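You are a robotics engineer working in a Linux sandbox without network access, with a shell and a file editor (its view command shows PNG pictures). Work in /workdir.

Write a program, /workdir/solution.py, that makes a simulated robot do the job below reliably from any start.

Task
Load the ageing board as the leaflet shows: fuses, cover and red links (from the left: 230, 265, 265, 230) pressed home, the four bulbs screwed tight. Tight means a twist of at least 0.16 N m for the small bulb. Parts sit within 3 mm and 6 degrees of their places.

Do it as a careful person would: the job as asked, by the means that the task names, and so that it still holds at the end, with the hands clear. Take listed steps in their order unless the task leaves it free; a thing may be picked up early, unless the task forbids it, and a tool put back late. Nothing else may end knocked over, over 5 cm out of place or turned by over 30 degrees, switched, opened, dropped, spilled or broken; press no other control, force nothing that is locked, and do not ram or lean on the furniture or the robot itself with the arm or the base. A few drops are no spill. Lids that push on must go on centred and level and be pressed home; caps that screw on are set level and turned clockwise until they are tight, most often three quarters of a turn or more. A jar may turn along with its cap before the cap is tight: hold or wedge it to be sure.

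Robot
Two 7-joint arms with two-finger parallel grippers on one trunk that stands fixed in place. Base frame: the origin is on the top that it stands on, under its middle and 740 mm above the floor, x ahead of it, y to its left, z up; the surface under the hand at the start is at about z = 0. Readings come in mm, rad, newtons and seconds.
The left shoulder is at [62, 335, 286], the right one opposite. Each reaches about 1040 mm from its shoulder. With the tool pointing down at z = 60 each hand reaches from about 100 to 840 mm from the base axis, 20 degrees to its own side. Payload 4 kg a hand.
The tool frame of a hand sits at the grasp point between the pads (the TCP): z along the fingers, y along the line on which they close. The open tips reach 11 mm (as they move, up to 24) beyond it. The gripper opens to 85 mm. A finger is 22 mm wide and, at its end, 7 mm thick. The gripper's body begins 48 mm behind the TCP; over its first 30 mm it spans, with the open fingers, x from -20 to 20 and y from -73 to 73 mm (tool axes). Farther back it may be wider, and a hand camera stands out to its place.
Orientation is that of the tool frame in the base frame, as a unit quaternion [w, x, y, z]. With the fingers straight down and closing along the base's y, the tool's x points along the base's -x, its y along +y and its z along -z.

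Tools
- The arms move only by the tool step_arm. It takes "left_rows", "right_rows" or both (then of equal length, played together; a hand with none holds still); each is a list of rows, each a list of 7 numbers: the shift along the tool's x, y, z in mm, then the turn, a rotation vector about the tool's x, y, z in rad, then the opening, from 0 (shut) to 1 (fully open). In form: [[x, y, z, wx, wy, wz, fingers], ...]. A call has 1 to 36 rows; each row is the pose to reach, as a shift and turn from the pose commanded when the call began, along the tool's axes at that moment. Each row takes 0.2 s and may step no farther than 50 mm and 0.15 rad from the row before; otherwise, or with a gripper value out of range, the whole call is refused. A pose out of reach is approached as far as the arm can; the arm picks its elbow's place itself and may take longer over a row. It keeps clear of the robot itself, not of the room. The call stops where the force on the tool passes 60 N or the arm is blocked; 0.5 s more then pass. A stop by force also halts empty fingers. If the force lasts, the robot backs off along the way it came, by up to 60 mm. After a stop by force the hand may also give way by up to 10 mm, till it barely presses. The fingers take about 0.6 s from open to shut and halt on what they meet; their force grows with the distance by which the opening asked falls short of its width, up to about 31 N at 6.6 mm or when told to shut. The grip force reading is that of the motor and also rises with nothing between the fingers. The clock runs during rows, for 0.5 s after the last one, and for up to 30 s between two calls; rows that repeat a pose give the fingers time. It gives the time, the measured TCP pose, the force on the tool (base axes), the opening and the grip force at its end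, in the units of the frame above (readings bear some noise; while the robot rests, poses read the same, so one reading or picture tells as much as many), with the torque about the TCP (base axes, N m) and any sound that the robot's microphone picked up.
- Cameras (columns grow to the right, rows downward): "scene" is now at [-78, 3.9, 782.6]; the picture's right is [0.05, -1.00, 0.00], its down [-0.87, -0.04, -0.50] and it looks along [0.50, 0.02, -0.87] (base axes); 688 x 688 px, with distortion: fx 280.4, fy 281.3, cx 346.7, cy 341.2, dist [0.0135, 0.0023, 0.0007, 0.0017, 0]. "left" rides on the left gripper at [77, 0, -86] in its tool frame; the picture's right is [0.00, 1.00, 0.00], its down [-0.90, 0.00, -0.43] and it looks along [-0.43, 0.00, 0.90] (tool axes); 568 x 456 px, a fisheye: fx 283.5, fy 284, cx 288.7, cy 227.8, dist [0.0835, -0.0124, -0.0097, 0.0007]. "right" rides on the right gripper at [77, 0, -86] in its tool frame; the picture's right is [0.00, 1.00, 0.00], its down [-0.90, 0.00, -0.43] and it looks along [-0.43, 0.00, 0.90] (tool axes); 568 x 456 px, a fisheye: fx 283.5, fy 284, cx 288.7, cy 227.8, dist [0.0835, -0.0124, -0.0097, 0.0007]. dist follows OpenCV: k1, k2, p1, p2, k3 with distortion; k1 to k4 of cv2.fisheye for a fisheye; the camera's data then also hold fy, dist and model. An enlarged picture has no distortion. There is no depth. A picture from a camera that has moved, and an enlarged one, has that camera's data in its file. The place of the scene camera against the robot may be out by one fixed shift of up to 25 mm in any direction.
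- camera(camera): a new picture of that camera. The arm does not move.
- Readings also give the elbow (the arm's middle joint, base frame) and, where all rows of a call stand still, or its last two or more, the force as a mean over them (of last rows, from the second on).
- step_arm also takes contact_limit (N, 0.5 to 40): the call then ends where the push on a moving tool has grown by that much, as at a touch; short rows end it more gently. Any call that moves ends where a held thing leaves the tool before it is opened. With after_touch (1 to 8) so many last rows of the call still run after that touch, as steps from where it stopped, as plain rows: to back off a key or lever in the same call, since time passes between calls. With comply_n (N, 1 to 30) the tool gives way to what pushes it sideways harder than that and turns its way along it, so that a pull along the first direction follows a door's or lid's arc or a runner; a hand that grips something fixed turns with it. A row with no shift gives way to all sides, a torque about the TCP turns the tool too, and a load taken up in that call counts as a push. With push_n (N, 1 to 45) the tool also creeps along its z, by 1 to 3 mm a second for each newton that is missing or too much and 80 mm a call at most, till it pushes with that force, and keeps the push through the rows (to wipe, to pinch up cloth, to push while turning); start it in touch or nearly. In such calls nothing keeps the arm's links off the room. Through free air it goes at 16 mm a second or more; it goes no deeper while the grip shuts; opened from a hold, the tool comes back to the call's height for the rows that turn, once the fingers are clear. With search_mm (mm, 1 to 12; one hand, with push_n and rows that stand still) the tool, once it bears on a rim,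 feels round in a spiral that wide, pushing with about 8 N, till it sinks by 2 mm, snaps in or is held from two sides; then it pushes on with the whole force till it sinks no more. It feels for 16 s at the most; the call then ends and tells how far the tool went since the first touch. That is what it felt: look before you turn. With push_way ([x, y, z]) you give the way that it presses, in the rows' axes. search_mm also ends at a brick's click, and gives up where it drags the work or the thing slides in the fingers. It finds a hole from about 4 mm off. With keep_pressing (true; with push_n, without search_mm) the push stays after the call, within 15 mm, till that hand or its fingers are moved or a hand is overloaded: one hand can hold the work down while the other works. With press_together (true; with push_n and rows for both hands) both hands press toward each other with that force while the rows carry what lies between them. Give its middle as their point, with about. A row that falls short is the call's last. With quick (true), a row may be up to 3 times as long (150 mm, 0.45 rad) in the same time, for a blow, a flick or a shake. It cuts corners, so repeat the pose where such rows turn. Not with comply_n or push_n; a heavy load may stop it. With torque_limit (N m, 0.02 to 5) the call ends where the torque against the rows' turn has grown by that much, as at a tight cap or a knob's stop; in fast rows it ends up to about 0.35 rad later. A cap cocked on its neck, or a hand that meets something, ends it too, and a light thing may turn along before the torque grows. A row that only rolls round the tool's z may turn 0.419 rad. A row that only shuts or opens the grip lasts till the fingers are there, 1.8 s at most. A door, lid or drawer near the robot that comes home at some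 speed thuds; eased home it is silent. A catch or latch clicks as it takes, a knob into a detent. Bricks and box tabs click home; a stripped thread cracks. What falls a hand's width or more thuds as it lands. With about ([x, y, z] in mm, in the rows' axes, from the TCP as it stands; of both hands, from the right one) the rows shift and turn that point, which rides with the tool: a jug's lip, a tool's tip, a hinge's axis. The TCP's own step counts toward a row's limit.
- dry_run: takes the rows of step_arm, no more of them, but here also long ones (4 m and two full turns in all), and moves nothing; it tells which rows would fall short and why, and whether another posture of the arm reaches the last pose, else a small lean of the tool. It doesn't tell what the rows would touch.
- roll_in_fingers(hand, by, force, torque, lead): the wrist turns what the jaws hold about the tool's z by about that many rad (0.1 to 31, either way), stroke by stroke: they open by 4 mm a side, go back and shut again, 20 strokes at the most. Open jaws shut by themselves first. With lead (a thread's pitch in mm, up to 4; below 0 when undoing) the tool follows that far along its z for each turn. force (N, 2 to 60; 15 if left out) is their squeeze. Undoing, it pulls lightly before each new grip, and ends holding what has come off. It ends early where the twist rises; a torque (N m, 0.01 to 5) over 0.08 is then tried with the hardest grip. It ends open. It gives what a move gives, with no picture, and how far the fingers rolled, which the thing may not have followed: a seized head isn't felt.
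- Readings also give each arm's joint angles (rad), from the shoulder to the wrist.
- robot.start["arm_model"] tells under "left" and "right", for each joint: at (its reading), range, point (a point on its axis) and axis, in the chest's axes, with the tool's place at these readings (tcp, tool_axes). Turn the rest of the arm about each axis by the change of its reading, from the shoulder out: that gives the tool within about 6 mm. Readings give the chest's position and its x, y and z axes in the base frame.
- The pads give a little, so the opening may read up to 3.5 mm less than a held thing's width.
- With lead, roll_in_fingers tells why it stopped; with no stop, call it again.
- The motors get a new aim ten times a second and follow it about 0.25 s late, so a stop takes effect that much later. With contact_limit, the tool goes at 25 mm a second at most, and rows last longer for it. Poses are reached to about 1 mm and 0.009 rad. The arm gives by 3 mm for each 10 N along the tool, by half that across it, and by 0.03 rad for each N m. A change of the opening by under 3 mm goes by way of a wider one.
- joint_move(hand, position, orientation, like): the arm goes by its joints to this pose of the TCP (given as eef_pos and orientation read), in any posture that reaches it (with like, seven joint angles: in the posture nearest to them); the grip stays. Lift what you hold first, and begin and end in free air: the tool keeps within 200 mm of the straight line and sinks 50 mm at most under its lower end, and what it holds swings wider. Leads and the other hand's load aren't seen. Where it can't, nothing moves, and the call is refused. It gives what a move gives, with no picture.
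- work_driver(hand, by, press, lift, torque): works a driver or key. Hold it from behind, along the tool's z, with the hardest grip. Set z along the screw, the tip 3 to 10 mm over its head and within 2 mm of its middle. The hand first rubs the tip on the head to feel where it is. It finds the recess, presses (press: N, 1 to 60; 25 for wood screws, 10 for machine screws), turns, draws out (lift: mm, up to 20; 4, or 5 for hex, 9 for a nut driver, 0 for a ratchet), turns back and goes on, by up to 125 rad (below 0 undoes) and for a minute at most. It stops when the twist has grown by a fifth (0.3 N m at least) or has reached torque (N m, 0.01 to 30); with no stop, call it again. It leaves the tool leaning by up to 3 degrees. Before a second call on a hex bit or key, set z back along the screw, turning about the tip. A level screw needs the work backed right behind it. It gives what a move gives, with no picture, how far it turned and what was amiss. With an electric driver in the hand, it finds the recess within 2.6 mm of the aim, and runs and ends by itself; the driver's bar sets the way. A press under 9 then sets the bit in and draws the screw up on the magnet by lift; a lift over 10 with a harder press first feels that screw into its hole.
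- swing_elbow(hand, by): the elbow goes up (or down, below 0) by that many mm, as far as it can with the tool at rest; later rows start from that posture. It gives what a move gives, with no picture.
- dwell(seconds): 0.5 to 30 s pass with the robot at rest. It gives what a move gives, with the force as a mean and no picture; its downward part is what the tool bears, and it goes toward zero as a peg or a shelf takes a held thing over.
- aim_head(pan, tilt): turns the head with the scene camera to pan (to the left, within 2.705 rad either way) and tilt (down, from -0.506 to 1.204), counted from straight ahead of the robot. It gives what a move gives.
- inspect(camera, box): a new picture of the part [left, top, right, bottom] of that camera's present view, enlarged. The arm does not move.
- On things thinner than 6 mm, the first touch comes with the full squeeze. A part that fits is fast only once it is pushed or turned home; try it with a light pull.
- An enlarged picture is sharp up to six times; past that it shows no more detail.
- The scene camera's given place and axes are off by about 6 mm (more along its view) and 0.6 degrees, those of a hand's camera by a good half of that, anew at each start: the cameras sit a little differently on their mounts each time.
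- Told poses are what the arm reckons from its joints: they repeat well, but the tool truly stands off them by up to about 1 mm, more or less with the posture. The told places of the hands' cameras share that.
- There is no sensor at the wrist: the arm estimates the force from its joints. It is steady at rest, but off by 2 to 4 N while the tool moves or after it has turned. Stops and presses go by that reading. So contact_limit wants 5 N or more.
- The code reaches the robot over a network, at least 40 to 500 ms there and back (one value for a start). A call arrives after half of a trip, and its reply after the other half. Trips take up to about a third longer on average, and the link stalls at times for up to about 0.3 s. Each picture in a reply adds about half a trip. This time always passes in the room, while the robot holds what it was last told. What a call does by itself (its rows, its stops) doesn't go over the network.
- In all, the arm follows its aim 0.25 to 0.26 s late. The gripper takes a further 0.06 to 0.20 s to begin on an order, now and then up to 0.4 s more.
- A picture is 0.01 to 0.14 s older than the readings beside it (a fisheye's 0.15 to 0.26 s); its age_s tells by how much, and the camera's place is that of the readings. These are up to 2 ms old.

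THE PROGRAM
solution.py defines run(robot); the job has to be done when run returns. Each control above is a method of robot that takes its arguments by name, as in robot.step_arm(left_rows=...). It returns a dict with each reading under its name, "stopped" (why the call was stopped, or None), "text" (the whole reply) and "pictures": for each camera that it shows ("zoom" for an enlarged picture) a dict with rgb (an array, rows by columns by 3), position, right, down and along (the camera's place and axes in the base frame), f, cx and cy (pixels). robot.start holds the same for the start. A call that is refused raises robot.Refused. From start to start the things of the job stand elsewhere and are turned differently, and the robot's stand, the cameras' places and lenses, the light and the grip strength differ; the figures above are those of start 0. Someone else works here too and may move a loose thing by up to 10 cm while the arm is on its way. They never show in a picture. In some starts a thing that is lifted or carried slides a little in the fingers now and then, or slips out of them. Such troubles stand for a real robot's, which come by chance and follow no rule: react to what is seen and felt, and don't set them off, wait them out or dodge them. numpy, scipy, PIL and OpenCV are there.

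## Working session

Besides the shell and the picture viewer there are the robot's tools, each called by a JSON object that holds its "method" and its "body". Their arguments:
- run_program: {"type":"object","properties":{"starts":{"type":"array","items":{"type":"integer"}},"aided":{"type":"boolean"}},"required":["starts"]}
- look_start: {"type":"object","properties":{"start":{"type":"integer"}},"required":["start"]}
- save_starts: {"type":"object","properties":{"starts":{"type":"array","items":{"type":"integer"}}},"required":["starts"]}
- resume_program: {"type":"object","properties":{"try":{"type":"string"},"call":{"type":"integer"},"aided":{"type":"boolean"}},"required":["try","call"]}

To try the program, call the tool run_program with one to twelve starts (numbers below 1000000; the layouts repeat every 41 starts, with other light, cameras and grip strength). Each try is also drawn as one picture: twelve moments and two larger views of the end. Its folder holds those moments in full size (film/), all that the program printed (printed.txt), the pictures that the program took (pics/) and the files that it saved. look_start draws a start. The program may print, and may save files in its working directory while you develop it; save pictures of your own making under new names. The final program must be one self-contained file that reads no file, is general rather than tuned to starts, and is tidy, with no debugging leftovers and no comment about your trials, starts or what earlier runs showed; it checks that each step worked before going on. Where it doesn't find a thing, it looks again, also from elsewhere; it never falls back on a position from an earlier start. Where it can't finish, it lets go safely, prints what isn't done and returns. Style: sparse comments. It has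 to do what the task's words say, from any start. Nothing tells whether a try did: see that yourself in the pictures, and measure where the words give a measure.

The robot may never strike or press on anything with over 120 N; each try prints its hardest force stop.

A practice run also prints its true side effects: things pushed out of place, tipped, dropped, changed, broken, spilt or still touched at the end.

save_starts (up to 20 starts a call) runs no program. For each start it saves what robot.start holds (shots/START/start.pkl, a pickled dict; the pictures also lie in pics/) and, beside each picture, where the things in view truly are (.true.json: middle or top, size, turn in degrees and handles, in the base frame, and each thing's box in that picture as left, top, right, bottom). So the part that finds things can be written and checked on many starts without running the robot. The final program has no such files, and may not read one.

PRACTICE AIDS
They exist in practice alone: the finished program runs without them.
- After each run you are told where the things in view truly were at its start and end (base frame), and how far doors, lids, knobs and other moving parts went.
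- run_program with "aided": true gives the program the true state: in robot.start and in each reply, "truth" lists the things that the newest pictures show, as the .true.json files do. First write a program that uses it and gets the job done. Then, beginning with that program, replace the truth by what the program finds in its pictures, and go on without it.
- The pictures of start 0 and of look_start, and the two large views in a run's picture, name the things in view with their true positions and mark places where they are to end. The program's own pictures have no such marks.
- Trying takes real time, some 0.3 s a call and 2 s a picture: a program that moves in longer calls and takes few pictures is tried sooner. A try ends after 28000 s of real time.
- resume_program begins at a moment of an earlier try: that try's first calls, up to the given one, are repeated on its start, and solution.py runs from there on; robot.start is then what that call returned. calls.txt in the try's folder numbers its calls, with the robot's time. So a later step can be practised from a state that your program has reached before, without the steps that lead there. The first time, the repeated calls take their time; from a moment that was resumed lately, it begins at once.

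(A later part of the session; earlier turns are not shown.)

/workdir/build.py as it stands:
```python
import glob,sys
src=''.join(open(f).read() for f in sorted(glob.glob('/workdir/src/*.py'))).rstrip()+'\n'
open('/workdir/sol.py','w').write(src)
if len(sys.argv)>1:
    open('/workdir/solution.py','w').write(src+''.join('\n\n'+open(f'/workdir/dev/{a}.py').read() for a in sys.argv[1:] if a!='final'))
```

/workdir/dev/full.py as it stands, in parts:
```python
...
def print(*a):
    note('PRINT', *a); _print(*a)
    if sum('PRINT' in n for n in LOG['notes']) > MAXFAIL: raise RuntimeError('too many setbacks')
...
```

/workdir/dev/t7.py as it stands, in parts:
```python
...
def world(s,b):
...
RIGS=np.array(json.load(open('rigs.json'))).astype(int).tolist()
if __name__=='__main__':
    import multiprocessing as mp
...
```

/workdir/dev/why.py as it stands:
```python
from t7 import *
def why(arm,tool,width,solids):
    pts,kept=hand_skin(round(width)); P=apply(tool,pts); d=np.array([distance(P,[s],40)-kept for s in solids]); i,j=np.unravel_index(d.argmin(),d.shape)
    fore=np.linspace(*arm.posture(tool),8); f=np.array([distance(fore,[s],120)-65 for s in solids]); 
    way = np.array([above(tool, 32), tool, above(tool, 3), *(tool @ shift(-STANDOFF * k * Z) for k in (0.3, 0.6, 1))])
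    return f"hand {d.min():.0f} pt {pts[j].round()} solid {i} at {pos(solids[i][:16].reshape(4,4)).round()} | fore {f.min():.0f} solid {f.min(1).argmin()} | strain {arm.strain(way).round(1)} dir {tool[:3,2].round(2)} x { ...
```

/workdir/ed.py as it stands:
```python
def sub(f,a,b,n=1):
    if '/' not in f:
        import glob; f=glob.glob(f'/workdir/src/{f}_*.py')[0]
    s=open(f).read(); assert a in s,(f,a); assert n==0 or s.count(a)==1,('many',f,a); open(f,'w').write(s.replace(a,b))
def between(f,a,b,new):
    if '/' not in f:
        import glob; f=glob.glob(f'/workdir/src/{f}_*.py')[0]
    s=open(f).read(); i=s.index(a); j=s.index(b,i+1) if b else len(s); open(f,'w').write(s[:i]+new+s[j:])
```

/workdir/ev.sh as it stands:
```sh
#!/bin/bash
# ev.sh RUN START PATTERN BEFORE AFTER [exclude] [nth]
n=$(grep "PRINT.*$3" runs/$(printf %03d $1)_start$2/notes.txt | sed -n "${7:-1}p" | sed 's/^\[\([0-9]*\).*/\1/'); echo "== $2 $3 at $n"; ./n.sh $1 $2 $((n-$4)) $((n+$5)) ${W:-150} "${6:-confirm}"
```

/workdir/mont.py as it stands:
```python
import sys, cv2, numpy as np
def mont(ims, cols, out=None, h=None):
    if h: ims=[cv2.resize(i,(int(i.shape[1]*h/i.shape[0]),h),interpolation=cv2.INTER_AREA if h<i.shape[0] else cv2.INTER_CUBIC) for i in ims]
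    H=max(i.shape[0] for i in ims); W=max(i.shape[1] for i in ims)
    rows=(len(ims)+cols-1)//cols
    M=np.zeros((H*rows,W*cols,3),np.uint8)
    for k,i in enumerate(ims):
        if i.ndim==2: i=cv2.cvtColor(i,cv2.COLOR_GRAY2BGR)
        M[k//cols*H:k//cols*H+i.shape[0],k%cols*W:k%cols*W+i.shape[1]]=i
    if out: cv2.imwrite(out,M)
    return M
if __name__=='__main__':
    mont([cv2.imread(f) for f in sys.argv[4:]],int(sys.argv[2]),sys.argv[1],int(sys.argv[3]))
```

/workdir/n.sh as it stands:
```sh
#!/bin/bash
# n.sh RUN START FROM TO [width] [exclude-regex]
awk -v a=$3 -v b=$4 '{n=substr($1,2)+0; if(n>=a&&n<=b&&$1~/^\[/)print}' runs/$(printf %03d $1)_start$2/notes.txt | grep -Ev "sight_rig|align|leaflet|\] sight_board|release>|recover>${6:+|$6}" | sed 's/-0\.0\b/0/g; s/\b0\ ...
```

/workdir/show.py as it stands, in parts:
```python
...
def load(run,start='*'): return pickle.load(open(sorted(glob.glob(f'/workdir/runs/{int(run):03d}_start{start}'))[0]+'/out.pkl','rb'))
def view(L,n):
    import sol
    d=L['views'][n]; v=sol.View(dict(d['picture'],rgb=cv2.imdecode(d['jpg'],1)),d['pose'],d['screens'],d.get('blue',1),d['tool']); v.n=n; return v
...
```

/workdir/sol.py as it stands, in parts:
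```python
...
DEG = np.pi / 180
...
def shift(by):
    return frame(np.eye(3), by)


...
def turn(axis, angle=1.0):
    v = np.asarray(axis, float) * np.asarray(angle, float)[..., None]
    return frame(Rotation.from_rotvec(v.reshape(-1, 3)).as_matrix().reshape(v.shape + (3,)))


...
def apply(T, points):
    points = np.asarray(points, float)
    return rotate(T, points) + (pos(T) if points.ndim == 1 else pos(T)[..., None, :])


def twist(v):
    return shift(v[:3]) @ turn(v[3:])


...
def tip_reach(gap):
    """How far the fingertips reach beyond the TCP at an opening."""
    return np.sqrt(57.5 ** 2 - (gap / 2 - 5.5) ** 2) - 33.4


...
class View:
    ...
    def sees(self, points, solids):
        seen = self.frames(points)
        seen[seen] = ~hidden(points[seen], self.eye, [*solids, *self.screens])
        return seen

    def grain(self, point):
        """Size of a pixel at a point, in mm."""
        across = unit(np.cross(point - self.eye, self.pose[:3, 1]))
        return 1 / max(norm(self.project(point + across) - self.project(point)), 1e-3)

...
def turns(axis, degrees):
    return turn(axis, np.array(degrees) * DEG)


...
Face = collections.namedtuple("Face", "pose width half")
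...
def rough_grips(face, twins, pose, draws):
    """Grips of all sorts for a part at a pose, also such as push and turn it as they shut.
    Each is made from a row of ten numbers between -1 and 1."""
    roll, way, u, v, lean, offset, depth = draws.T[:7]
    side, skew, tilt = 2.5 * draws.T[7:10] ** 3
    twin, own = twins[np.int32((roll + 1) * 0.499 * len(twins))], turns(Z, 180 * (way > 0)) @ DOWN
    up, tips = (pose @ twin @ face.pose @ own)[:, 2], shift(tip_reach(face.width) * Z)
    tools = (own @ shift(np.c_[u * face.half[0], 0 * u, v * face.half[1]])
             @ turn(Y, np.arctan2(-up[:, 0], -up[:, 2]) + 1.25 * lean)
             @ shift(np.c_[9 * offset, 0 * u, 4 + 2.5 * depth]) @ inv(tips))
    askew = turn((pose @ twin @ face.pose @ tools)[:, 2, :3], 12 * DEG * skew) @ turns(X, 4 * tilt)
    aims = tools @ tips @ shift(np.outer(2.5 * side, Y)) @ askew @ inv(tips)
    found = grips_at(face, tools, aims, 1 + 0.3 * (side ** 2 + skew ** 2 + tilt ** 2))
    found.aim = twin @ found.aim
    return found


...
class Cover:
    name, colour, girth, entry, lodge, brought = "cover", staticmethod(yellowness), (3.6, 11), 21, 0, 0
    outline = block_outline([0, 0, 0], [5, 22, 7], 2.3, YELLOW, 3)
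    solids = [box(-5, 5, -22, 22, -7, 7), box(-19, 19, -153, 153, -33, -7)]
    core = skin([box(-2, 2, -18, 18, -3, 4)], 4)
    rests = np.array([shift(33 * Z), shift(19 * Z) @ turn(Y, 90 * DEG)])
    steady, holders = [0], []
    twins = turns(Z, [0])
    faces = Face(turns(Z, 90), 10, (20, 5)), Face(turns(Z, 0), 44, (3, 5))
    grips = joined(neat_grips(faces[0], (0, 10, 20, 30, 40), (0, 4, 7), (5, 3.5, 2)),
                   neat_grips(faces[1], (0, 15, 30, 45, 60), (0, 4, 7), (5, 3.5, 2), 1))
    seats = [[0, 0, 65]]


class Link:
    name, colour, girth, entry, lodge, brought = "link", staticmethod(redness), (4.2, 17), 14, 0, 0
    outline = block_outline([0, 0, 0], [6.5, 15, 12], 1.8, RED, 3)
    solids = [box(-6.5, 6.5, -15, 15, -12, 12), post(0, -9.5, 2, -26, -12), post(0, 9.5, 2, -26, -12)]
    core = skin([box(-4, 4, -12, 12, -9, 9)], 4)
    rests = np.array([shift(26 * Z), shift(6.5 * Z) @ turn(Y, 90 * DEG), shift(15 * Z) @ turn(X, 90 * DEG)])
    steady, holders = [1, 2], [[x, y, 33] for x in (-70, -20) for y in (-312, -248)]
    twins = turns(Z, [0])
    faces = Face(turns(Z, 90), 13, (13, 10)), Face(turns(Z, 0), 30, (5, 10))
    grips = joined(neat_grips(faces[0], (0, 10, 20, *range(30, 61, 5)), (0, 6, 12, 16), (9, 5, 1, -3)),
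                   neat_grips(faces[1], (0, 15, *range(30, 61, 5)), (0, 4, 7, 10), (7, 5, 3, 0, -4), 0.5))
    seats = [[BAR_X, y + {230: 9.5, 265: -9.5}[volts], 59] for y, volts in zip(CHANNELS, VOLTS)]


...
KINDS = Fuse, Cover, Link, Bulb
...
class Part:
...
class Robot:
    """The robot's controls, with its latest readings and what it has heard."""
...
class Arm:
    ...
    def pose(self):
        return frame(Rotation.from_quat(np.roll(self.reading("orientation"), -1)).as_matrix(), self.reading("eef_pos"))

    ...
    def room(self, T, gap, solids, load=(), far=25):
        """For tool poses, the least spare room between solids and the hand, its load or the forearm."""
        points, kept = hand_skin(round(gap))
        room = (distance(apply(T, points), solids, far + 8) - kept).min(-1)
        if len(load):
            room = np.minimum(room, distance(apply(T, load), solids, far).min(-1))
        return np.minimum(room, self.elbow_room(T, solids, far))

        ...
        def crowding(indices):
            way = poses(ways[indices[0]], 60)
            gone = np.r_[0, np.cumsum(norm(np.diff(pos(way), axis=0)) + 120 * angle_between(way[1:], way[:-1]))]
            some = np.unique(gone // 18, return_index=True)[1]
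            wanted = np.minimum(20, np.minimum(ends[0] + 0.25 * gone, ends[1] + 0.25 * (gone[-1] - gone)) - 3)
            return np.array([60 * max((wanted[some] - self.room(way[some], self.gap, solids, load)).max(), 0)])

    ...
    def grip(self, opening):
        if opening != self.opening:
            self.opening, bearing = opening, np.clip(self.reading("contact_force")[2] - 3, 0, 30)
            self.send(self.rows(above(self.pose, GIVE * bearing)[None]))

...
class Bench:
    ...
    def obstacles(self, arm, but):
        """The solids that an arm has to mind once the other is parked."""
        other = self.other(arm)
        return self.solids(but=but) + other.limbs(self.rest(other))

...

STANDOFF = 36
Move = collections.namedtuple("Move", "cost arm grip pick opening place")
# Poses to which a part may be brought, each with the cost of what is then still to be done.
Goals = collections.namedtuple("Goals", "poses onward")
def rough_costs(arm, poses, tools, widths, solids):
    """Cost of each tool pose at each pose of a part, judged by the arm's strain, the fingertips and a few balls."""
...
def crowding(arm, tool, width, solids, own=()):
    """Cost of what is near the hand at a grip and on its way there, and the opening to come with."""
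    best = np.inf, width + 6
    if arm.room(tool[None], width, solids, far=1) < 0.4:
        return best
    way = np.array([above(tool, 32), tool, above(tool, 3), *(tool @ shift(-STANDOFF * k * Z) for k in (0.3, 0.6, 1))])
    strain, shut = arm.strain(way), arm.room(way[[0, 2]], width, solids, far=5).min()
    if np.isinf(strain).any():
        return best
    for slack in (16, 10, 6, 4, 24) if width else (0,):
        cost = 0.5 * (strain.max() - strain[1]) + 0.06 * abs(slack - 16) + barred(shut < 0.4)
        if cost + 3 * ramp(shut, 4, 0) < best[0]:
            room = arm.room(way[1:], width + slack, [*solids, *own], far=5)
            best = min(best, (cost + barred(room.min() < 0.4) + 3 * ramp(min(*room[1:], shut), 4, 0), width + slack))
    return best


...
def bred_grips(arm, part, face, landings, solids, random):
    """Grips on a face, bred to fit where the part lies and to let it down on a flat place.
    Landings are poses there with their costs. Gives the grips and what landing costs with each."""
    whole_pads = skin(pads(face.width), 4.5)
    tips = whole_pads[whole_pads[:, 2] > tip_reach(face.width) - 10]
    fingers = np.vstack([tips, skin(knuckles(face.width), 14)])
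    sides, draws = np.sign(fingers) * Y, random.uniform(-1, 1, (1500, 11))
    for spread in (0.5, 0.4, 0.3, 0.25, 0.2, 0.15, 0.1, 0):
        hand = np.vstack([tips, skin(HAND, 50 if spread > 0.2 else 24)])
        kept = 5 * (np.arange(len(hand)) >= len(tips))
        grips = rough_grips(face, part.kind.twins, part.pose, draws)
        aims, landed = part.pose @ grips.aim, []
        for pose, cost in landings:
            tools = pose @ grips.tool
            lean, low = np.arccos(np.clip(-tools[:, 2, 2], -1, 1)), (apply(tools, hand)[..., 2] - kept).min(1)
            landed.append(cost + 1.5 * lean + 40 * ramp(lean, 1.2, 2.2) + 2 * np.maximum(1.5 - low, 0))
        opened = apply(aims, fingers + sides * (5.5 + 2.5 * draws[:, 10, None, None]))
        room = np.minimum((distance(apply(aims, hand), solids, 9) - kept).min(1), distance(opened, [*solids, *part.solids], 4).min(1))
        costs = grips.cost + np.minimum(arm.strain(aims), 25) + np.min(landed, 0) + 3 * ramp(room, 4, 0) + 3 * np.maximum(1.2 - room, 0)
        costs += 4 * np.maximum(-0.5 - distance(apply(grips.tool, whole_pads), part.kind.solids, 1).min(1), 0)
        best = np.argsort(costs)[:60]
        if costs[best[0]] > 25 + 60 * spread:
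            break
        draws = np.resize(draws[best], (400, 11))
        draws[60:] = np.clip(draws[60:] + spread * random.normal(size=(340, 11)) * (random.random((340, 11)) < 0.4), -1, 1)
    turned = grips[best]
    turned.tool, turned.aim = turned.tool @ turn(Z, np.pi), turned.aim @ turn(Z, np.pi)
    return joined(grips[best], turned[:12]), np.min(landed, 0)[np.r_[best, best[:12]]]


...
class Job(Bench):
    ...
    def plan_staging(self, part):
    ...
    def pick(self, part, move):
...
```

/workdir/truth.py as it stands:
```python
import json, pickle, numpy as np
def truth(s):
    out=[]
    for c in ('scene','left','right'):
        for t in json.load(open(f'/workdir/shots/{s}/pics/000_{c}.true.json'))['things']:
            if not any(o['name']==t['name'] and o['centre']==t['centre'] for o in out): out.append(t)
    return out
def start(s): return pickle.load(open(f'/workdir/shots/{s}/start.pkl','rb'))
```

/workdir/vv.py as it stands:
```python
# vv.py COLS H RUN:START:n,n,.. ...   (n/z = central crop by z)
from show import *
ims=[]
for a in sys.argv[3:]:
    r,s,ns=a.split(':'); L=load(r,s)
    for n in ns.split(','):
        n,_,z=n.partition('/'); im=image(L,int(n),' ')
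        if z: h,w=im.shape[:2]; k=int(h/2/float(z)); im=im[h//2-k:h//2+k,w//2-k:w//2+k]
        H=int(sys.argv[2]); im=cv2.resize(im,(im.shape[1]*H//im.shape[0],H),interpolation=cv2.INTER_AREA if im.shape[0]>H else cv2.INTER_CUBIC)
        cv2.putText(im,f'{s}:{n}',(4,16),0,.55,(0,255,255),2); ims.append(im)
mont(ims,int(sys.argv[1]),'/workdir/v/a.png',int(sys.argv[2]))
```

```bash
cd /workdir; python3 - <<'EOF'
import sys; sys.path[:0]=['/workdir']
from show import *; from sol import *
for s,p,n0 in ((37,[202,838,18],46),(75,[253,-215,65],49)):
    L=load(18,s); p=np.array([p],float); out=[]
    for n in range(n0,len(L['views'])):
        v=view(L,n)
        if v.sees(p,[])[0]: out.append((n,L['views'][n]['cam'][0],round(v.grain(p[0]),2)))
    print(s,len(L['views']),' '.join(f'{a}{b}{c}' for a,b,c in out))
EOF
W=260 ./ev.sh 18 75 "no clear way" 40 10 "confirm|sight_board|ease|fit "
```

```text
37 193 48l0.4 56l1.03 59l1.36 61l0.76 65r1.11 71l1.3 73l0.69 82l0.96 85l1.29 90l1.3 97l0.84 105l0.97 112l1.3 119l0.82 138l0.96 145l1.29 149l1.37 151l0.84 161l0.78 165l1.3 174l0.69 184l1.04 187l1.38 189l1.02 190l0.77
75 179 56r0.73 57r0.57 58r0.56 59r0.48 60r0.67 61r0.51 73s3.01 74s0.74 75s0.7 77s0.66 78s0.64 81r0.7 85s3.01 86s0.74 87s0.7 89s0.66 90s0.64 93r0.69 95r1.5 96r0.59 97r0.78 98r0.59 99s3.01 100s0.74 101s0.7 103s0.66 104s0.64 107r0.7 109r1.5 111r0.82 112r1.3 113r0.68 114r0.48 115r0.38 116s3.01 117s0.74 118s0.7 120s0.66 121s0.64 124r0.7 126r1.49 128r0.83 129r1.28 131r1.32 134l1.24 135l0.73 136l0.49 137l0.58 138s3.01 139s0.74 140s0.7 142s0.66 143s0.64 146r0.7 148r1.49 150r0.83 151r1.3 153r1.31 156l1.24 160r0.66 161s3.01 162s0.74 163s0.7 165s0.66 166s0.64 169r0.7 171r1.48 173r0.82 174r1.29 176r1.31
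== 75 no clear way at 267
[233 v55] pick gap 12.8 link[142.5 -481.6 26 0 0 -97.9] 1.00 hold [-0.5 0 19.2 -107.3 -107.3 33.8]
[235 v56] sight_hold [-0.5 0 19.2 -107.3 -107.3 33.8] gap 12.8 mount [ 75.33 -0.19 -85.55]
[239 v56] press (22,) at [ 187.1 -117.5 74. ] F [1.5 -0.3 2.2] snap stopped in row 8 (right hand): it sank and bears again or is held from two sides; the commanded pose is now the measured one
[241 v56] press_home> 
[247 v57] press (26,) at [ 187.4 -131. 96.7] F [-1.6 -2.3 25.7] None None
[249 v58] examine> link[301.1 -253.8 26 0 0 0] 1.00
[254 v60] record 
[256 v61] record 
[256 v61] examine> link[22 -233.8 26 0 0 95.4] 0.97
[264 v63] record link[21.7 -237.6 26 0 0 89.1] 1.00S
[264 v63] plan_seating False
[264 v63] plan_seating False
[264 v63] plan_staging right cost 17.2 g3.1 w13 open 37 lean 47,43 to [515. 310. 15.]
[264 v63] pick> link[21.7 -237.6 26 0 0 89.1] 1.00
[267 v63] TRAVEL there is no clear way [-18 -217.6 62.1 30.3 130.5 -13.8]
[267 v63] PRINT link: there is no clear way
[268 v63] examine> link[21.7 -237.6 26 0 0 89.1] 1.00
[273 v65] record link[21.7 -237.5 26 0 0 -91] 1.00S
[273 v65] plan_seating False
[273 v65] plan_seating False
[273 v65] plan_staging left cost 16.4 g3.5 w13 open 29 lean 49,41 to [ -25. -170. 15.]
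[273 v65] pick> link[21.7 -237.5 26 0 0 -91] 1.00
```

```bash
cd /workdir; python3 vv.py 4 340 18:37:48,61,73,119 18:75:57,59,61,77
```

```text
(no output)
```

View /workdir/v/a.png

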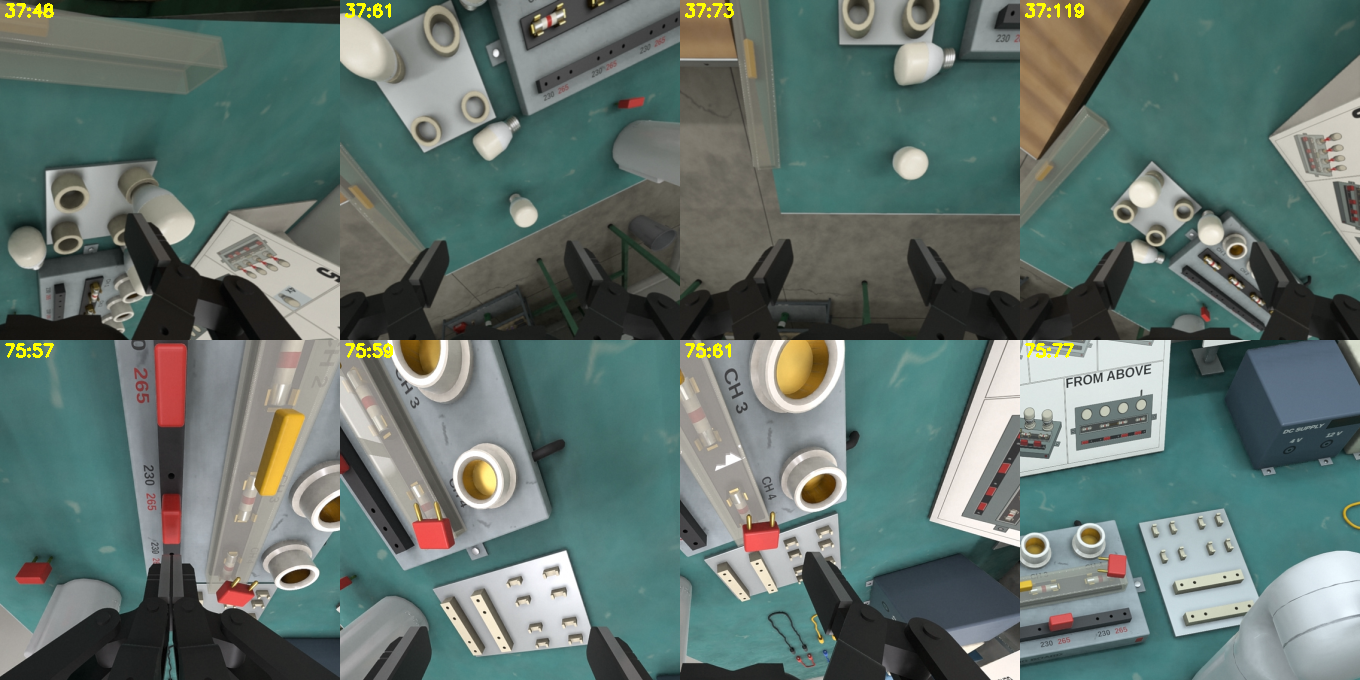

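```bash
cd /workdir; X="confirm|sight_board|ease|fit |press|sight_hold|pick>"; W=200 ./ev.sh 18 61 "no hand" 8 45 "$X"; W=200 ./ev.sh 18 66 "no hand" 8 230 "$X" | grep -v "plan_seating False" | head -70
```

```text
== 61 no hand at 174
[169 v51] plan_seating False
[169 v51] plan_seating False
[169 v51] plan_staging False
[169 v51] examine> link[256.6 -300.9 32.6 1.9 3.7 144.4] 0.95
[174 v53] record link[265.6 -307.9 12.5 108.1 -32.7 108.1] 0.97S
[174 v53] plan_seating False
[174 v53] plan_seating False
[174 v53] plan_staging False
[174 v53] PRINT link: no hand can get at it
[175 v53] plan_seating right cost 1.6 g0.5 w30 open 46 lean 15,15 to [188. 100. 59.]
[184 v54] pick gap 29.9 link[296.9 -451.5 26 0 0 -103.6] 0.97 hold [0.2 0 18.7 178.5 0 -23.5]
[193 v56] examine> link[124.6 18.4 26 0 0 0.3] 1.00
[198 v58] record link[124.7 18.1 26 0 0 -179.5] 1.00S; bulb[71.1 127.4 61 0 0 135.5] 0.88S
[198 v58] plan_seating right cost 1.3 g0.5 w30 open 46 lean 15,15 to [187. -79. 59.]
[207 v59] pick gap 29.9 link[124.3 18.7 26 0 0 -179.7] 1.00 hold [0.4 0 16.3 0 -165 0]
[216 v61] examine> link[265.6 -307.9 12.5 108.1 -32.7 108.1] 0.97
== 66 no hand at 208
[208 v49] plan_staging False
[208 v49] PRINT link: no hand can get at it
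[209 v49] plan_staging left cost 9.1 g1.2 w30 open 46 lean 0,0 to [506. 300. 6.]
[217 v50] pick gap 29.9 link[437.5 -127.2 6.5 -14.1 89.2 14.1] 0.89 hold [0.1 0 21.1 0 -90 0]
[217 v50] put_down> 
[222 v50] examine> link[355.6 -275.5 19.8 -31.5 -90.8 -76.7] 0.93
[227 v52] record link[355.3 -275.6 19 -93.1 35.1 64.9] 1.00S
[227 v52] plan_staging False
[227 v52] PRINT link: no hand can get at it
[228 v52] examine> link[506.6 300.2 6.6 -126.9 0 127.2] 0.89
[232 v54] record link[504.9 301 6.5 -127.1 0.5 127.1] 0.93S
[232 v54] plan_seating right cost 6.2 g2.1 w30 open 46 lean 55,35 to [238. 1. 59.]
[232 v54] plan_seating right cost 6.2 g2.1 w30 open 46 lean 55,35 to [238. 1. 59.]
[241 v55] pick gap 29.9 link[503.6 300.7 6.5 -127 0.7 127] 0.93 hold [-7.2 0 20.1 0 -145 0]
[257 v58] plan_seating right cost 0.5 g0 w13 open 29 lean 10,10 to [238. -79. 59.]
[266 v59] pick gap 12.3 link[324 -451.9 26 0 0 40.7] 0.96 hold [-0.2 0 15.2 122 -122 -10.7]
[267 v59] TRAVEL it slipped out of the fingers [237.8 -76.4 99.9 122.1 122 -10.7]
[267 v59] PRINT link: it slipped out of the fingers
[268 v59] examine> link[116.3 -243.6 26 0 0 159.5] 1.00
[274 v61] record link[117.5 -244.8 26 0 0 159.2] 1.00S
[274 v61] plan_seating right cost 2.2 g0 w13 open 29 lean 40,40 to [238. -79. 59.]
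[285 v62] pick gap 13.2 link[116.9 -243.5 26 0 0 159.1] 1.00 hold [0.4 0 19.1 104.1 -104.1 -37.9]
[301 v65] examine> link[355.3 -275.6 19 -93.1 35.1 64.9] 1.00
[306 v67] record link[354.2 -275.2 18.7 -90.3 33.5 67.5] 0.90S
[306 v67] plan_staging False
[306 v67] PRINT link: no hand can get at it
[307 v67] examine> link[354.2 -275.2 18.7 -90.3 33.5 67.5] 0.90
[311 v69] record link[354.7 -275.3 18.8 -89.7 33.3 67.7] 0.94S
[311 v69] plan_staging False
[311 v69] PRINT link: no hand can get at it
[312 v69] examine> link[354.7 -275.3 18.8 -89.7 33.3 67.7] 0.94
[316 v71] record link[354.7 -275.1 18.6 -34.5 -90.5 -72] 0.90S
[316 v71] plan_staging False
[316 v71] PRINT link: no hand can get at it
[317 v71] examine> link[354.7 -275.1 18.6 -34.5 -90.5 -72] 0.90
[321 v73] record link[354.4 -275.1 18.6 -90.6 33.6 67.1] 0.91S
[321 v73] plan_staging False
[321 v73] PRINT link: no hand can get at it
[322 v73] examine> link[354.4 -275.1 18.6 -90.6 33.6 67.1] 0.91
[326 v75] record link[354.3 -275.1 18.7 -33.6 -91.7 -72.5] 0.91S
[326 v75] plan_staging False
[326 v75] PRINT link: no hand can get at it
[327 v75] examine> link[354.3 -275.1 18.7 -33.6 -91.7 -72.5] 0.91
[331 v77] record link[354.8 -275 18.8 -33.8 -90.7 -72.5] 0.91S
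[331 v77] plan_staging False
[331 v77] PRINT link: no hand can get at it
[332 v77] examine> link[354.8 -275 18.8 -33.8 -90.7 -72.5] 0.91
[336 v79] record link[355.1 -274.8 18.8 -89.1 33.6 68.3] 0.94S
[336 v79] plan_staging right cost 21.5 g3.3 w30 open 36 lean 42,34 to [506. 300. 6.]
[344 v80] pick gap 30.4 link[354.7 -275.8 18.8 -89.3 33.3 68.6] 0.94 hold [16.2 0 16.8 0 -55.7 0]
[344 v80] put_down> 
[348 v80] examine> link[505.8 300.1 6.6 -69.3 69.4 69.5] 0.94
[354 v82] record link[506.9 301.2 6.5 -69.2 69.4 69.2] 0.96S
[354 v82] plan_seating left cost 8.7 g2.3 w30 open 46 lean 40,50 to [ 238. -140. 59.]
[354 v82] plan_seating left cost 8.7 g2.3 w30 open 46 lean 40,50 to [ 238. -140. 59.]
[354 v82] plan_staging left cost 8.6 g1.1 w30 open 46 lean 0,0 to [566. 240. 6.]
[362 v83] pick gap 29.9 link[506.2 301.3 6.5 -68.9 69.5 68.9] 0.96 hold [3.4 0 24 -163.1 0 -76.1]
[380 v86] survey> 
[384 v88] record link[302.3 -470.3 6.5 31 -86.1 31] 1.00
[385 v89] record bulb[219.4 173.3 20.7 -16.4 -80.6 -19] 1.00
[386 v90] record bulb[218 172.8 23.6 -18.4 -83.8 -20] 1.00
[387 v91] record link[302.3 -470.3 6.5 31.2 -86 31.2] 1.00
[388 v92] record 
[389 v93] record bulb[152.7 169.7 61.3 0.6 -4.1 17.8] 0.91
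[389 v93] examine> link[302.3 -470.3 6.5 31.2 -86 31.2] 1.00
[394 v95] record link[303.2 -470.2 6.5 31.6 -85.9 31.6] 0.91S
[394 v95] plan_seating right cost 10.7 g3.3 w30 open 46 lean 45,45 to [238. 100. 59.]
[394 v95] plan_seating right cost 10.7 g3.3 w30 open 46 lean 45,45 to [238. 100. 59.]
[394 v95] plan_staging right cost 24.3 g1.8 w30 open 46 lean 11,11 to [446. 120. 6.]
```

```bash
cd /workdir; X="confirm|sight_board|ease|fit |press|sight_hold|pick>"; ./n.sh 18 61 216 300 200 "$X" | grep -v "plan_seating False"| head -14; echo; ./n.sh 18 39 300 470 200 "$X" | grep -E "bulb|PRINT|survey" | tail -32; python3 vv.py 4 340 18:61:52,53 18:66:66,67 18:33:46,44
```

```text
[216 v61] examine> link[265.6 -307.9 12.5 108.1 -32.7 108.1] 0.97
[221 v63] record link[264.8 -307.4 12.5 108.2 -32.6 108.2] 1.00S
[221 v63] plan_staging False
[221 v63] PRINT link: no hand can get at it
[222 v63] examine> link[264.8 -307.4 12.5 108.2 -32.6 108.2] 1.00
[226 v65] record link[265.1 -307.7 12.5 26.2 87.2 -26.2] 1.00S
[226 v65] plan_staging right cost 17.2 g2.8 w30 open 54 lean 29,29 to [ 454. -241. 6.]
[235 v66] pick gap 30.4 link[265.1 -307.7 12.5 26.4 87.2 -26.4] 1.00 hold [2.3 0 28 -154.7 0 -92]
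[235 v66] put_down> 
[240 v66] examine> link[454 -241 6.1 69.1 69.1 -69.3] 1.00
[245 v68] record link[453.5 -238.3 6.5 71.6 -67.8 71.6] 1.00S
[245 v68] plan_seating right cost 10.5 g2.3 w30 open 46 lean 40,50 to [ 224. -278. 33.]
[245 v68] plan_staging right cost 16.3 g1.9 w30 open 46 lean 0,0 to [ 454. -241. 6.]
[252 v69] pick gap 29.9 link[453.3 -239 6.5 71.7 -67.7 71.7] 1.00 hold [-4.1 0 23.3 163.1 0 -76.1]

[325 v75] survey> 
[330 v78] record bulb[349.7 128.6 50.2 7.5 -38.9 21.1] 0.65
[331 v79] record bulb[350.3 280.4 50.1 -9.5 -39.8 -25.7] 0.67
[333 v81] record bulb[278.1 248.5 83.1 26.5 -33.9 72.6] 0.65
[334 v82] examine> bulb[350.3 280.4 50.1 -9.5 -39.8 -25.7] 0.67
[342 v85] survey> 
[346 v87] record bulb[346.6 127.2 61.1 0 0 49.9] 0.65
[347 v88] record bulb[287.6 232.6 84.2 -19.3 -43.2 -45.4] 0.61
[350 v91] record bulb[276.6 96.3 81.2 19.3 -28.7 65.8] 0.65; bulb[278.4 248.9 82.4 26.2 -33.4 73] 0.67
[351 v92] examine> bulb[278.4 248.9 82.4 26.2 -33.4 73] 0.67
[357 v95] survey> 
[360 v97] record bulb[275.9 42.7 83.7 16.3 -26.5 61.9] 0.60
[363 v100] record bulb[349.3 48.9 51.6 0.7 -38.7 2] 0.62
[365 v102] examine> bulb[349.3 48.9 51.6 0.7 -38.7 2] 0.62
[373 v105] survey> 
[377 v107] record bulb[287.2 88.1 83.2 23.2 -45.6 50.5] 0.72
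[382 v112] examine> bulb[287.2 88.1 83.2 23.2 -45.6 50.5] 0.72
[389 v115] survey> 
[393 v117] record bulb[275.2 40.3 85.5 16.2 -26.7 61] 0.67
[396 v120] record bulb[333.4 129.1 69.2 61.7 -73.8 61.7] 0.60; bulb[282.4 42.8 73.7 0.4 -26.2 1.8] 0.76
[398 v122] examine> bulb[282.4 42.8 73.7 0.4 -26.2 1.8] 0.76
[404 v125] survey> 
[408 v128] record bulb[354 129.9 50.5 5.1 -41.9 13.2] 0.60
[412 v132] examine> bulb[354 129.9 50.5 5.1 -41.9 13.2] 0.60
[419 v135] survey> 
[430 v143] record bulb[72.8 456.4 61 0 0 39] 0.88; bulb[332 169.8 71.3 -88.7 -54.3 -88.7] 0.69; bulb[352 90.6 67 -10.8 -89.5 -10.8] 0.89; bulb[248.9 -80.1 34.5 -107.8 -33.1 -107.8] 0.62
[430 v143] examine> bulb[352 90.6 67 -10.8 -89.5 -10.8] 0.89
[437 v146] examine> bulb[72.8 456.4 61 0 0 39] 0.88
[441 v148] record bulb[72.5 456.5 61 0 0 -7.2] 0.93S
[441 v148] PRINT bulb: none is found
[449 v149] pick gap 44.8 bulb[73 456.9 61 0 0 84.1] 0.93 hold [0.1 0 8.4 166.3 0 -68.9]
[466 v152] PRINT the board is loaded
```

View /workdir/v/a.png

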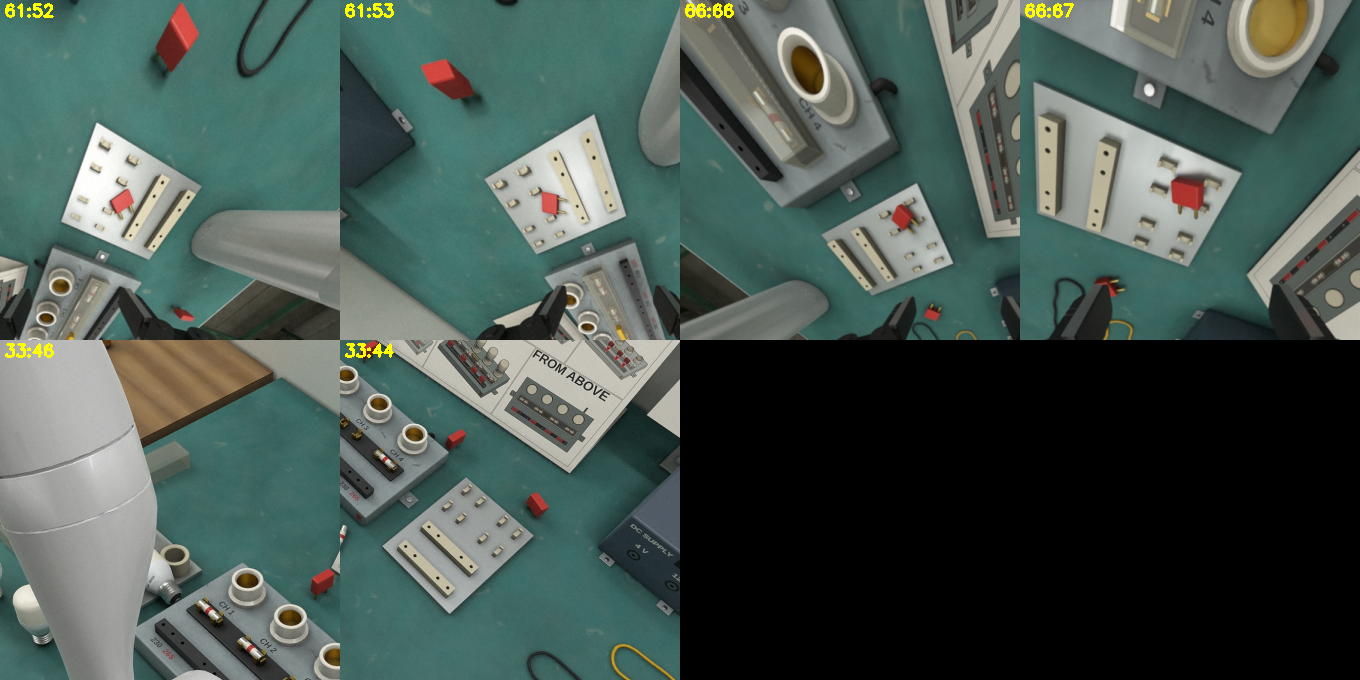

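```bash
cd /workdir/dev; cat > t19.py <<'EOF'
from t7 import *
CASES={'a':(20,Link,[265.1,-307.7,12.5,26.2,87.2,-26.2]),'b':(25,Link,[354.7,-275.3,18.8,-89.7,33.3,67.7]),'c':(34,Link,[21.7,-237.6,26,0,0,89.1]),
 'd':(34,Link,[253,-215,64.5,0,90,0]),'e':(33,Fuse,[167.2,308.8,5.2,0,0,118.1]),'f':(25,Fuse,[482,-409,5.2,0,0,92])}
def setup(s,k,v):
    class Q: start=start(s)
    b=Job(Robot(Q)); world(s,b)
    for kk in KINDS[:KINDS.index(k)]: b.seated+=[Part(kk,b.rig@shift(x)) for x in kk.seats]
    b.loose=[p for p in b.loose if KINDS.index(p.kind)>KINDS.index(k)]
    p=Part(k,twist(np.r_[v[:3],np.array(v[3:])*DEG]),1,True); b.loose.append(p); return b,p
def one(a):
    c,seed=a; b,p=setup(*CASES[c]); b.random=np.random.default_rng(seed); t=time.time(); m=b.plan_staging(p)
    if m.cost>999: return f'{c}:NONE t{time.time()-t:.0f}'
    lean=[int(np.arccos(-T[2,2].clip(-1,1))/DEG+.5) for T in(m.pick@m.grip.aim,m.place@m.grip.tool)]
    return f"{c}:{m.arm.name[0]}{m.grip.width:.0f} {lean[0]}/{lean[1]} g{m.grip.cost:.1f} ={m.cost:.0f} t{time.time()-t:.0f}"
if __name__=='__main__':
    import multiprocessing as mp
    for c in sys.argv[1]: print(' | '.join(mp.Pool(2).map(one,[(c,i) for i in range(int(sys.argv[2]))],1)),flush=True)
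EOF
python3 t19.py ab 6
cat > t20.py <<'EOF'
from t19 import *
from why import why
for c in sys.argv[1]:
  b,p=setup(*CASES[c]); arm=b.arms[1]; S=b.obstacles(arm,p)
  for seed in range(3):
    for face in p.kind.faces:
        land=[(p.kind.rests[r],5) for r in p.kind.steady]
        g,l=bred_grips(arm,p,face,land,S,np.random.default_rng(seed))
        A=p.pose@g.aim; rc=rough_costs(arm,p.pose[None],g.aim,g.width,S)[0]
        cr=np.array([crowding(arm,a,face.width,S,p.solids)[0] for a in A[:30]])
        print(c,seed,face.width,'g',g.cost[0].round(1),'land',l[0].round(1),'rough ok',np.isfinite(rc).sum(),'crowd ok',np.isfinite(cr).sum(),'rooms',[arm.room(A[:1],face.width+k,[*S,*(p.solids if k else [])],far=5).round(1)[0].item() for k in (0,4,6,10,16,24)],'dir',A[0,:3,2].round(2))
EOF
python3 t20.py ab | sed 's/\(\.[0-9]\)[0-9]\{4,\}/\1/g'
```

```text
a:r30 25/25 g3.6 =16 t15 | a:l30 18/18 g6.4 =19 t10 | a:r30 30/30 g4.3 =18 t14 | a:r30 29/29 g2.8 =17 t13 | a:r30 27/27 g2.2 =16 t14 | a:r30 25/25 g2.8 =16 t15
b:NONE t15 | b:NONE t15 | b:NONE t15 | b:NONE t16 | b:NONE t14 | b:r30 44/38 g5.1 =25 t15
a 0 13 g 5.0 land 6.6 rough ok 0 crowd ok 0 rooms [-26.0, -26.0, -26.0, -26.0, -26.0, -26.0] dir [-0.99  0.08 -0.13]
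a 0 30 g 3.2 land 5.7 rough ok 48 crowd ok 12 rooms [1.6, -2.6, -1.6, 0.0, -0.3, 0.0] dir [-0.32  0.33 -0.89]
a 1 13 g 6.9 land 6.0 rough ok 0 crowd ok 0 rooms [-25.5, -25.5, -25.5, -25.5, -25.5, -25.5] dir [-0.94 -0.33 -0.12]
a 1 30 g 3.9 land 5.8 rough ok 31 crowd ok 6 rooms [0.7, -0.6, 0.4, -0.5, -0.2, 0.3] dir [-0.35  0.34 -0.88]
a 2 13 g 6.0 land 6.1 rough ok 0 crowd ok 0 rooms [-26.9, -26.9, -26.9, -26.9, -26.9, -26.9] dir [-0.93 -0.33 -0.13]
a 2 30 g 3.9 land 5.9 rough ok 30 crowd ok 11 rooms [1.1, -0.2, 0.5, -0.5, -0.2, 1.0] dir [-0.36  0.41 -0.84]
b 0 13 g 4.4 land 166.2 rough ok 0 crowd ok 0 rooms [-9.9, -9.9, -9.9, -9.9, -9.9, -9.9] dir [-0.43 -0.72 -0.55]
b 0 30 g 5.7 land 6.0 rough ok 60 crowd ok 1 rooms [2.2, -2.7, -1.7, 0.1, -1.6, -2.0] dir [ 0.07  0.72 -0.69]
b 1 13 g 6.8 land 166.2 rough ok 0 crowd ok 0 rooms [-40.2, -40.2, -40.2, -40.2, -40.2, -40.2] dir [-0.62 -0.55 -0.56]
b 1 30 g 5.6 land 5.8 rough ok 18 crowd ok 1 rooms [1.2, -0.0, -0.1, -0.5, -1.7, -1.1] dir [-0.02  0.58 -0.81]
b 2 13 g 6.2 land 166.2 rough ok 0 crowd ok 0 rooms [-37.3, -37.3, -37.3, -37.3, -37.3, -37.3] dir [-0.63 -0.53 -0.57]
b 2 30 g 2.4 land 6.0 rough ok 5 crowd ok 0 rooms [0.5, -0.5, -0.2, -1.1, -1.4, -2.5] dir [ 0.04  0.68 -0.73]
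```

```bash
cd /workdir; cat > e_tmp.py <<'EOF'
from ed import *
sub('e','''    rests = np.array([shift(33 * Z), shift(19 * Z) @ turn(Y, 90 * DEG)])
    steady, holders = [0], []
    twins = turns(Z, [0])
    faces = Face(turns(Z, 90), 10, (20, 5)), Face(turns(Z, 0), 44, (3, 5))
''','''    rests = np.array([shift(33 * Z), shift(19 * Z) @ turns(Y, 90), shift(8 * Z) @ turns(Y, 137)])
    steady, holders = [0, 1, 2], []
    twins = turns(Z, [0])
    faces = (Face(turns(Z, 90), 10, (20, 5)), Face(turns(Z, 0), 44, (3, 5)),
             *(Face(shift(-z * Z) @ turns(Y, roll) @ turns(Z, 90), width, half) for z, roll, width, half in
               ((20, 0, 38, (30, 11)), (20, 34, 46, (30, 3)), (20, -34, 46, (30, 3)), (13, 90, 40, (14, 4)))))
''')
sub('e','''    faces = Face(turns(Z, 90), 13, (13, 10)), Face(turns(Z, 0), 30, (5, 10))
''','''    faces = (Face(turns(Z, 90), 13, (13, 10)), Face(turns(Z, 0), 30, (5, 10)),
             Face(shift(-7 * Z) @ turns(X, 90) @ turns(Y, 90), 38, (9.5, 1)), Face(shift(-19 * Z), 23, (0, 6)))
''')
sub('h','''STANDOFF = 36
''','''STANDOFF = 36
SLACKS = 16, 10, 6, 4, 24  # by how much the fingers may be opened beyond a part's width
''')
sub('h','for slack in (16, 10, 6, 4, 24) if width','for slack in SLACKS if width')
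sub('h','''        opened = apply(aims, fingers + sides * (5.5 + 2.5 * draws[:, 10, None, None]))
''','''        slack = np.sort(SLACKS)[np.int32((draws[:, 10, None, None] + 1) * 0.499 * len(SLACKS))]
        opened = apply(aims, fingers + sides * slack / 2 + Z * (tip_reach(face.width + slack) - tip_reach(face.width)))
''')
sub('e','turns(X, 4 * tilt)','turns(X, 7 * tilt)')
EOF
python3 e_tmp.py; python3 build.py; cd dev; python3 t19.py abcd 4; python3 t20.py ab | sed 's/\(\.[0-9]\)[0-9]\{4,\}/\1/g' | grep -v " 13 g"
```

```text
a:r30 34/34 g4.2 =17 t23 | a:l30 7/7 g3.6 =17 t20 | a:l30 9/9 g3.9 =16 t22 | a:r30 23/23 g2.8 =16 t19
b:r38 12/52 g1.4 =11 t20 | b:r38 11/53 g1.4 =11 t22 | b:l38 25/1 g1.4 =12 t22 | b:l38 26/1 g1.3 =12 t22
c:r13 47/44 g2.2 =15 t15 | c:r13 48/43 g2.2 =14 t13 | c:r13 49/41 g2.4 =14 t13 | c:r13 50/40 g2.5 =14 t14
d:l38 0/0 g1.1 =11 t28 | d:l30 0/0 g1.0 =11 t33 | d:l38 0/0 g1.1 =11 t31 | d:l38 0/0 g1.0 =11 t28
a 0 30 g 3.0 land 5.6 rough ok 52 crowd ok 19 rooms [0.8, -1.5, -0.5, 1.0, 0.1, 0.9] dir [-0.3   0.29 -0.91]
a 0 38 g 3.4 land 5.6 rough ok 34 crowd ok 9 rooms [0.8, 0.6, 0.7, -0.8, -3.0, -3.7] dir [-0.15 -0.18 -0.97]
a 0 23 g 4.2 land 6.1 rough ok 14 crowd ok 7 rooms [1.5, -3.9, -4.1, -3.9, -1.7, 0.8] dir [-0.67  0.13 -0.73]
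a 1 30 g 4.0 land 5.7 rough ok 44 crowd ok 14 rooms [1.4, -1.6, -0.7, 0.7, -1.0, 0.2] dir [-0.33  0.35 -0.88]
a 1 38 g 2.9 land 5.6 rough ok 60 crowd ok 19 rooms [0.4, 0.6, 0.4, -1.2, -3.5, -4.3] dir [-0.15 -0.22 -0.96]
a 1 23 g 2.6 land 6.2 rough ok 0 crowd ok 0 rooms [-0.6, -1.6, -1.5, -1.2, -1.6, -1.8] dir [-0.66  0.23 -0.72]
a 2 30 g 4.6 land 5.8 rough ok 31 crowd ok 30 rooms [1.4, -1.3, -0.7, 0.6, 0.1, 1.3] dir [-0.36  0.39 -0.85]
a 2 38 g 3.7 land 5.4 rough ok 41 crowd ok 15 rooms [1.6, -0.1, 0.0, 1.2, -1.2, -3.8] dir [-0.13 -0.19 -0.97]
a 2 23 g 3.7 land 6.1 rough ok 58 crowd ok 21 rooms [1.0, -3.7, -3.6, -3.4, -1.3, 1.1] dir [-0.64  0.17 -0.75]
b 0 30 g 3.2 land 6.2 rough ok 60 crowd ok 4 rooms [0.9, 0.2, -0.2, -0.8, -1.6, -1.6] dir [ 0.01  0.79 -0.61]
b 0 38 g 2.9 land 5.9 rough ok 60 crowd ok 30 rooms [4.0, 1.0, 2.0, 4.0, 5.0, 5.0] dir [-0.14 -0.03 -0.99]
b 0 23 g 2.2 land 6.2 rough ok 23 crowd ok 12 rooms [1.3, 0.5, 0.2, -0.4, -1.3, -2.4] dir [ 0.    0.79 -0.61]
b 1 30 g 3.2 land 5.9 rough ok 2 crowd ok 0 rooms [0.4, -0.3, -1.1, -0.2, -1.7, -1.6] dir [ 0.    0.63 -0.78]
b 1 38 g 1.2 land 5.9 rough ok 60 crowd ok 30 rooms [4.1, 1.5, 2.5, 4.5, 5.0, 5.0] dir [-0.13 -0.03 -0.99]
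b 1 23 g 3.7 land 5.9 rough ok 36 crowd ok 6 rooms [2.6, -1.2, -0.3, 1.0, 0.2, -0.8] dir [ 0.1   0.68 -0.73]
b 2 30 g 3.7 land 6.1 rough ok 16 crowd ok 1 rooms [1.2, 0.3, -0.3, -1.4, -2.3, -2.1] dir [-0.03  0.71 -0.7 ]
b 2 38 g 2.9 land 5.9 rough ok 60 crowd ok 30 rooms [4.0, 2.0, 3.0, 5.0, 5.0, 5.0] dir [-0.13 -0.02 -0.99]
b 2 23 g 4.0 land 5.9 rough ok 54 crowd ok 12 rooms [3.7, -0.7, -0.4, -1.4, 1.4, 0.5] dir [-0.01  0.68 -0.73]
```

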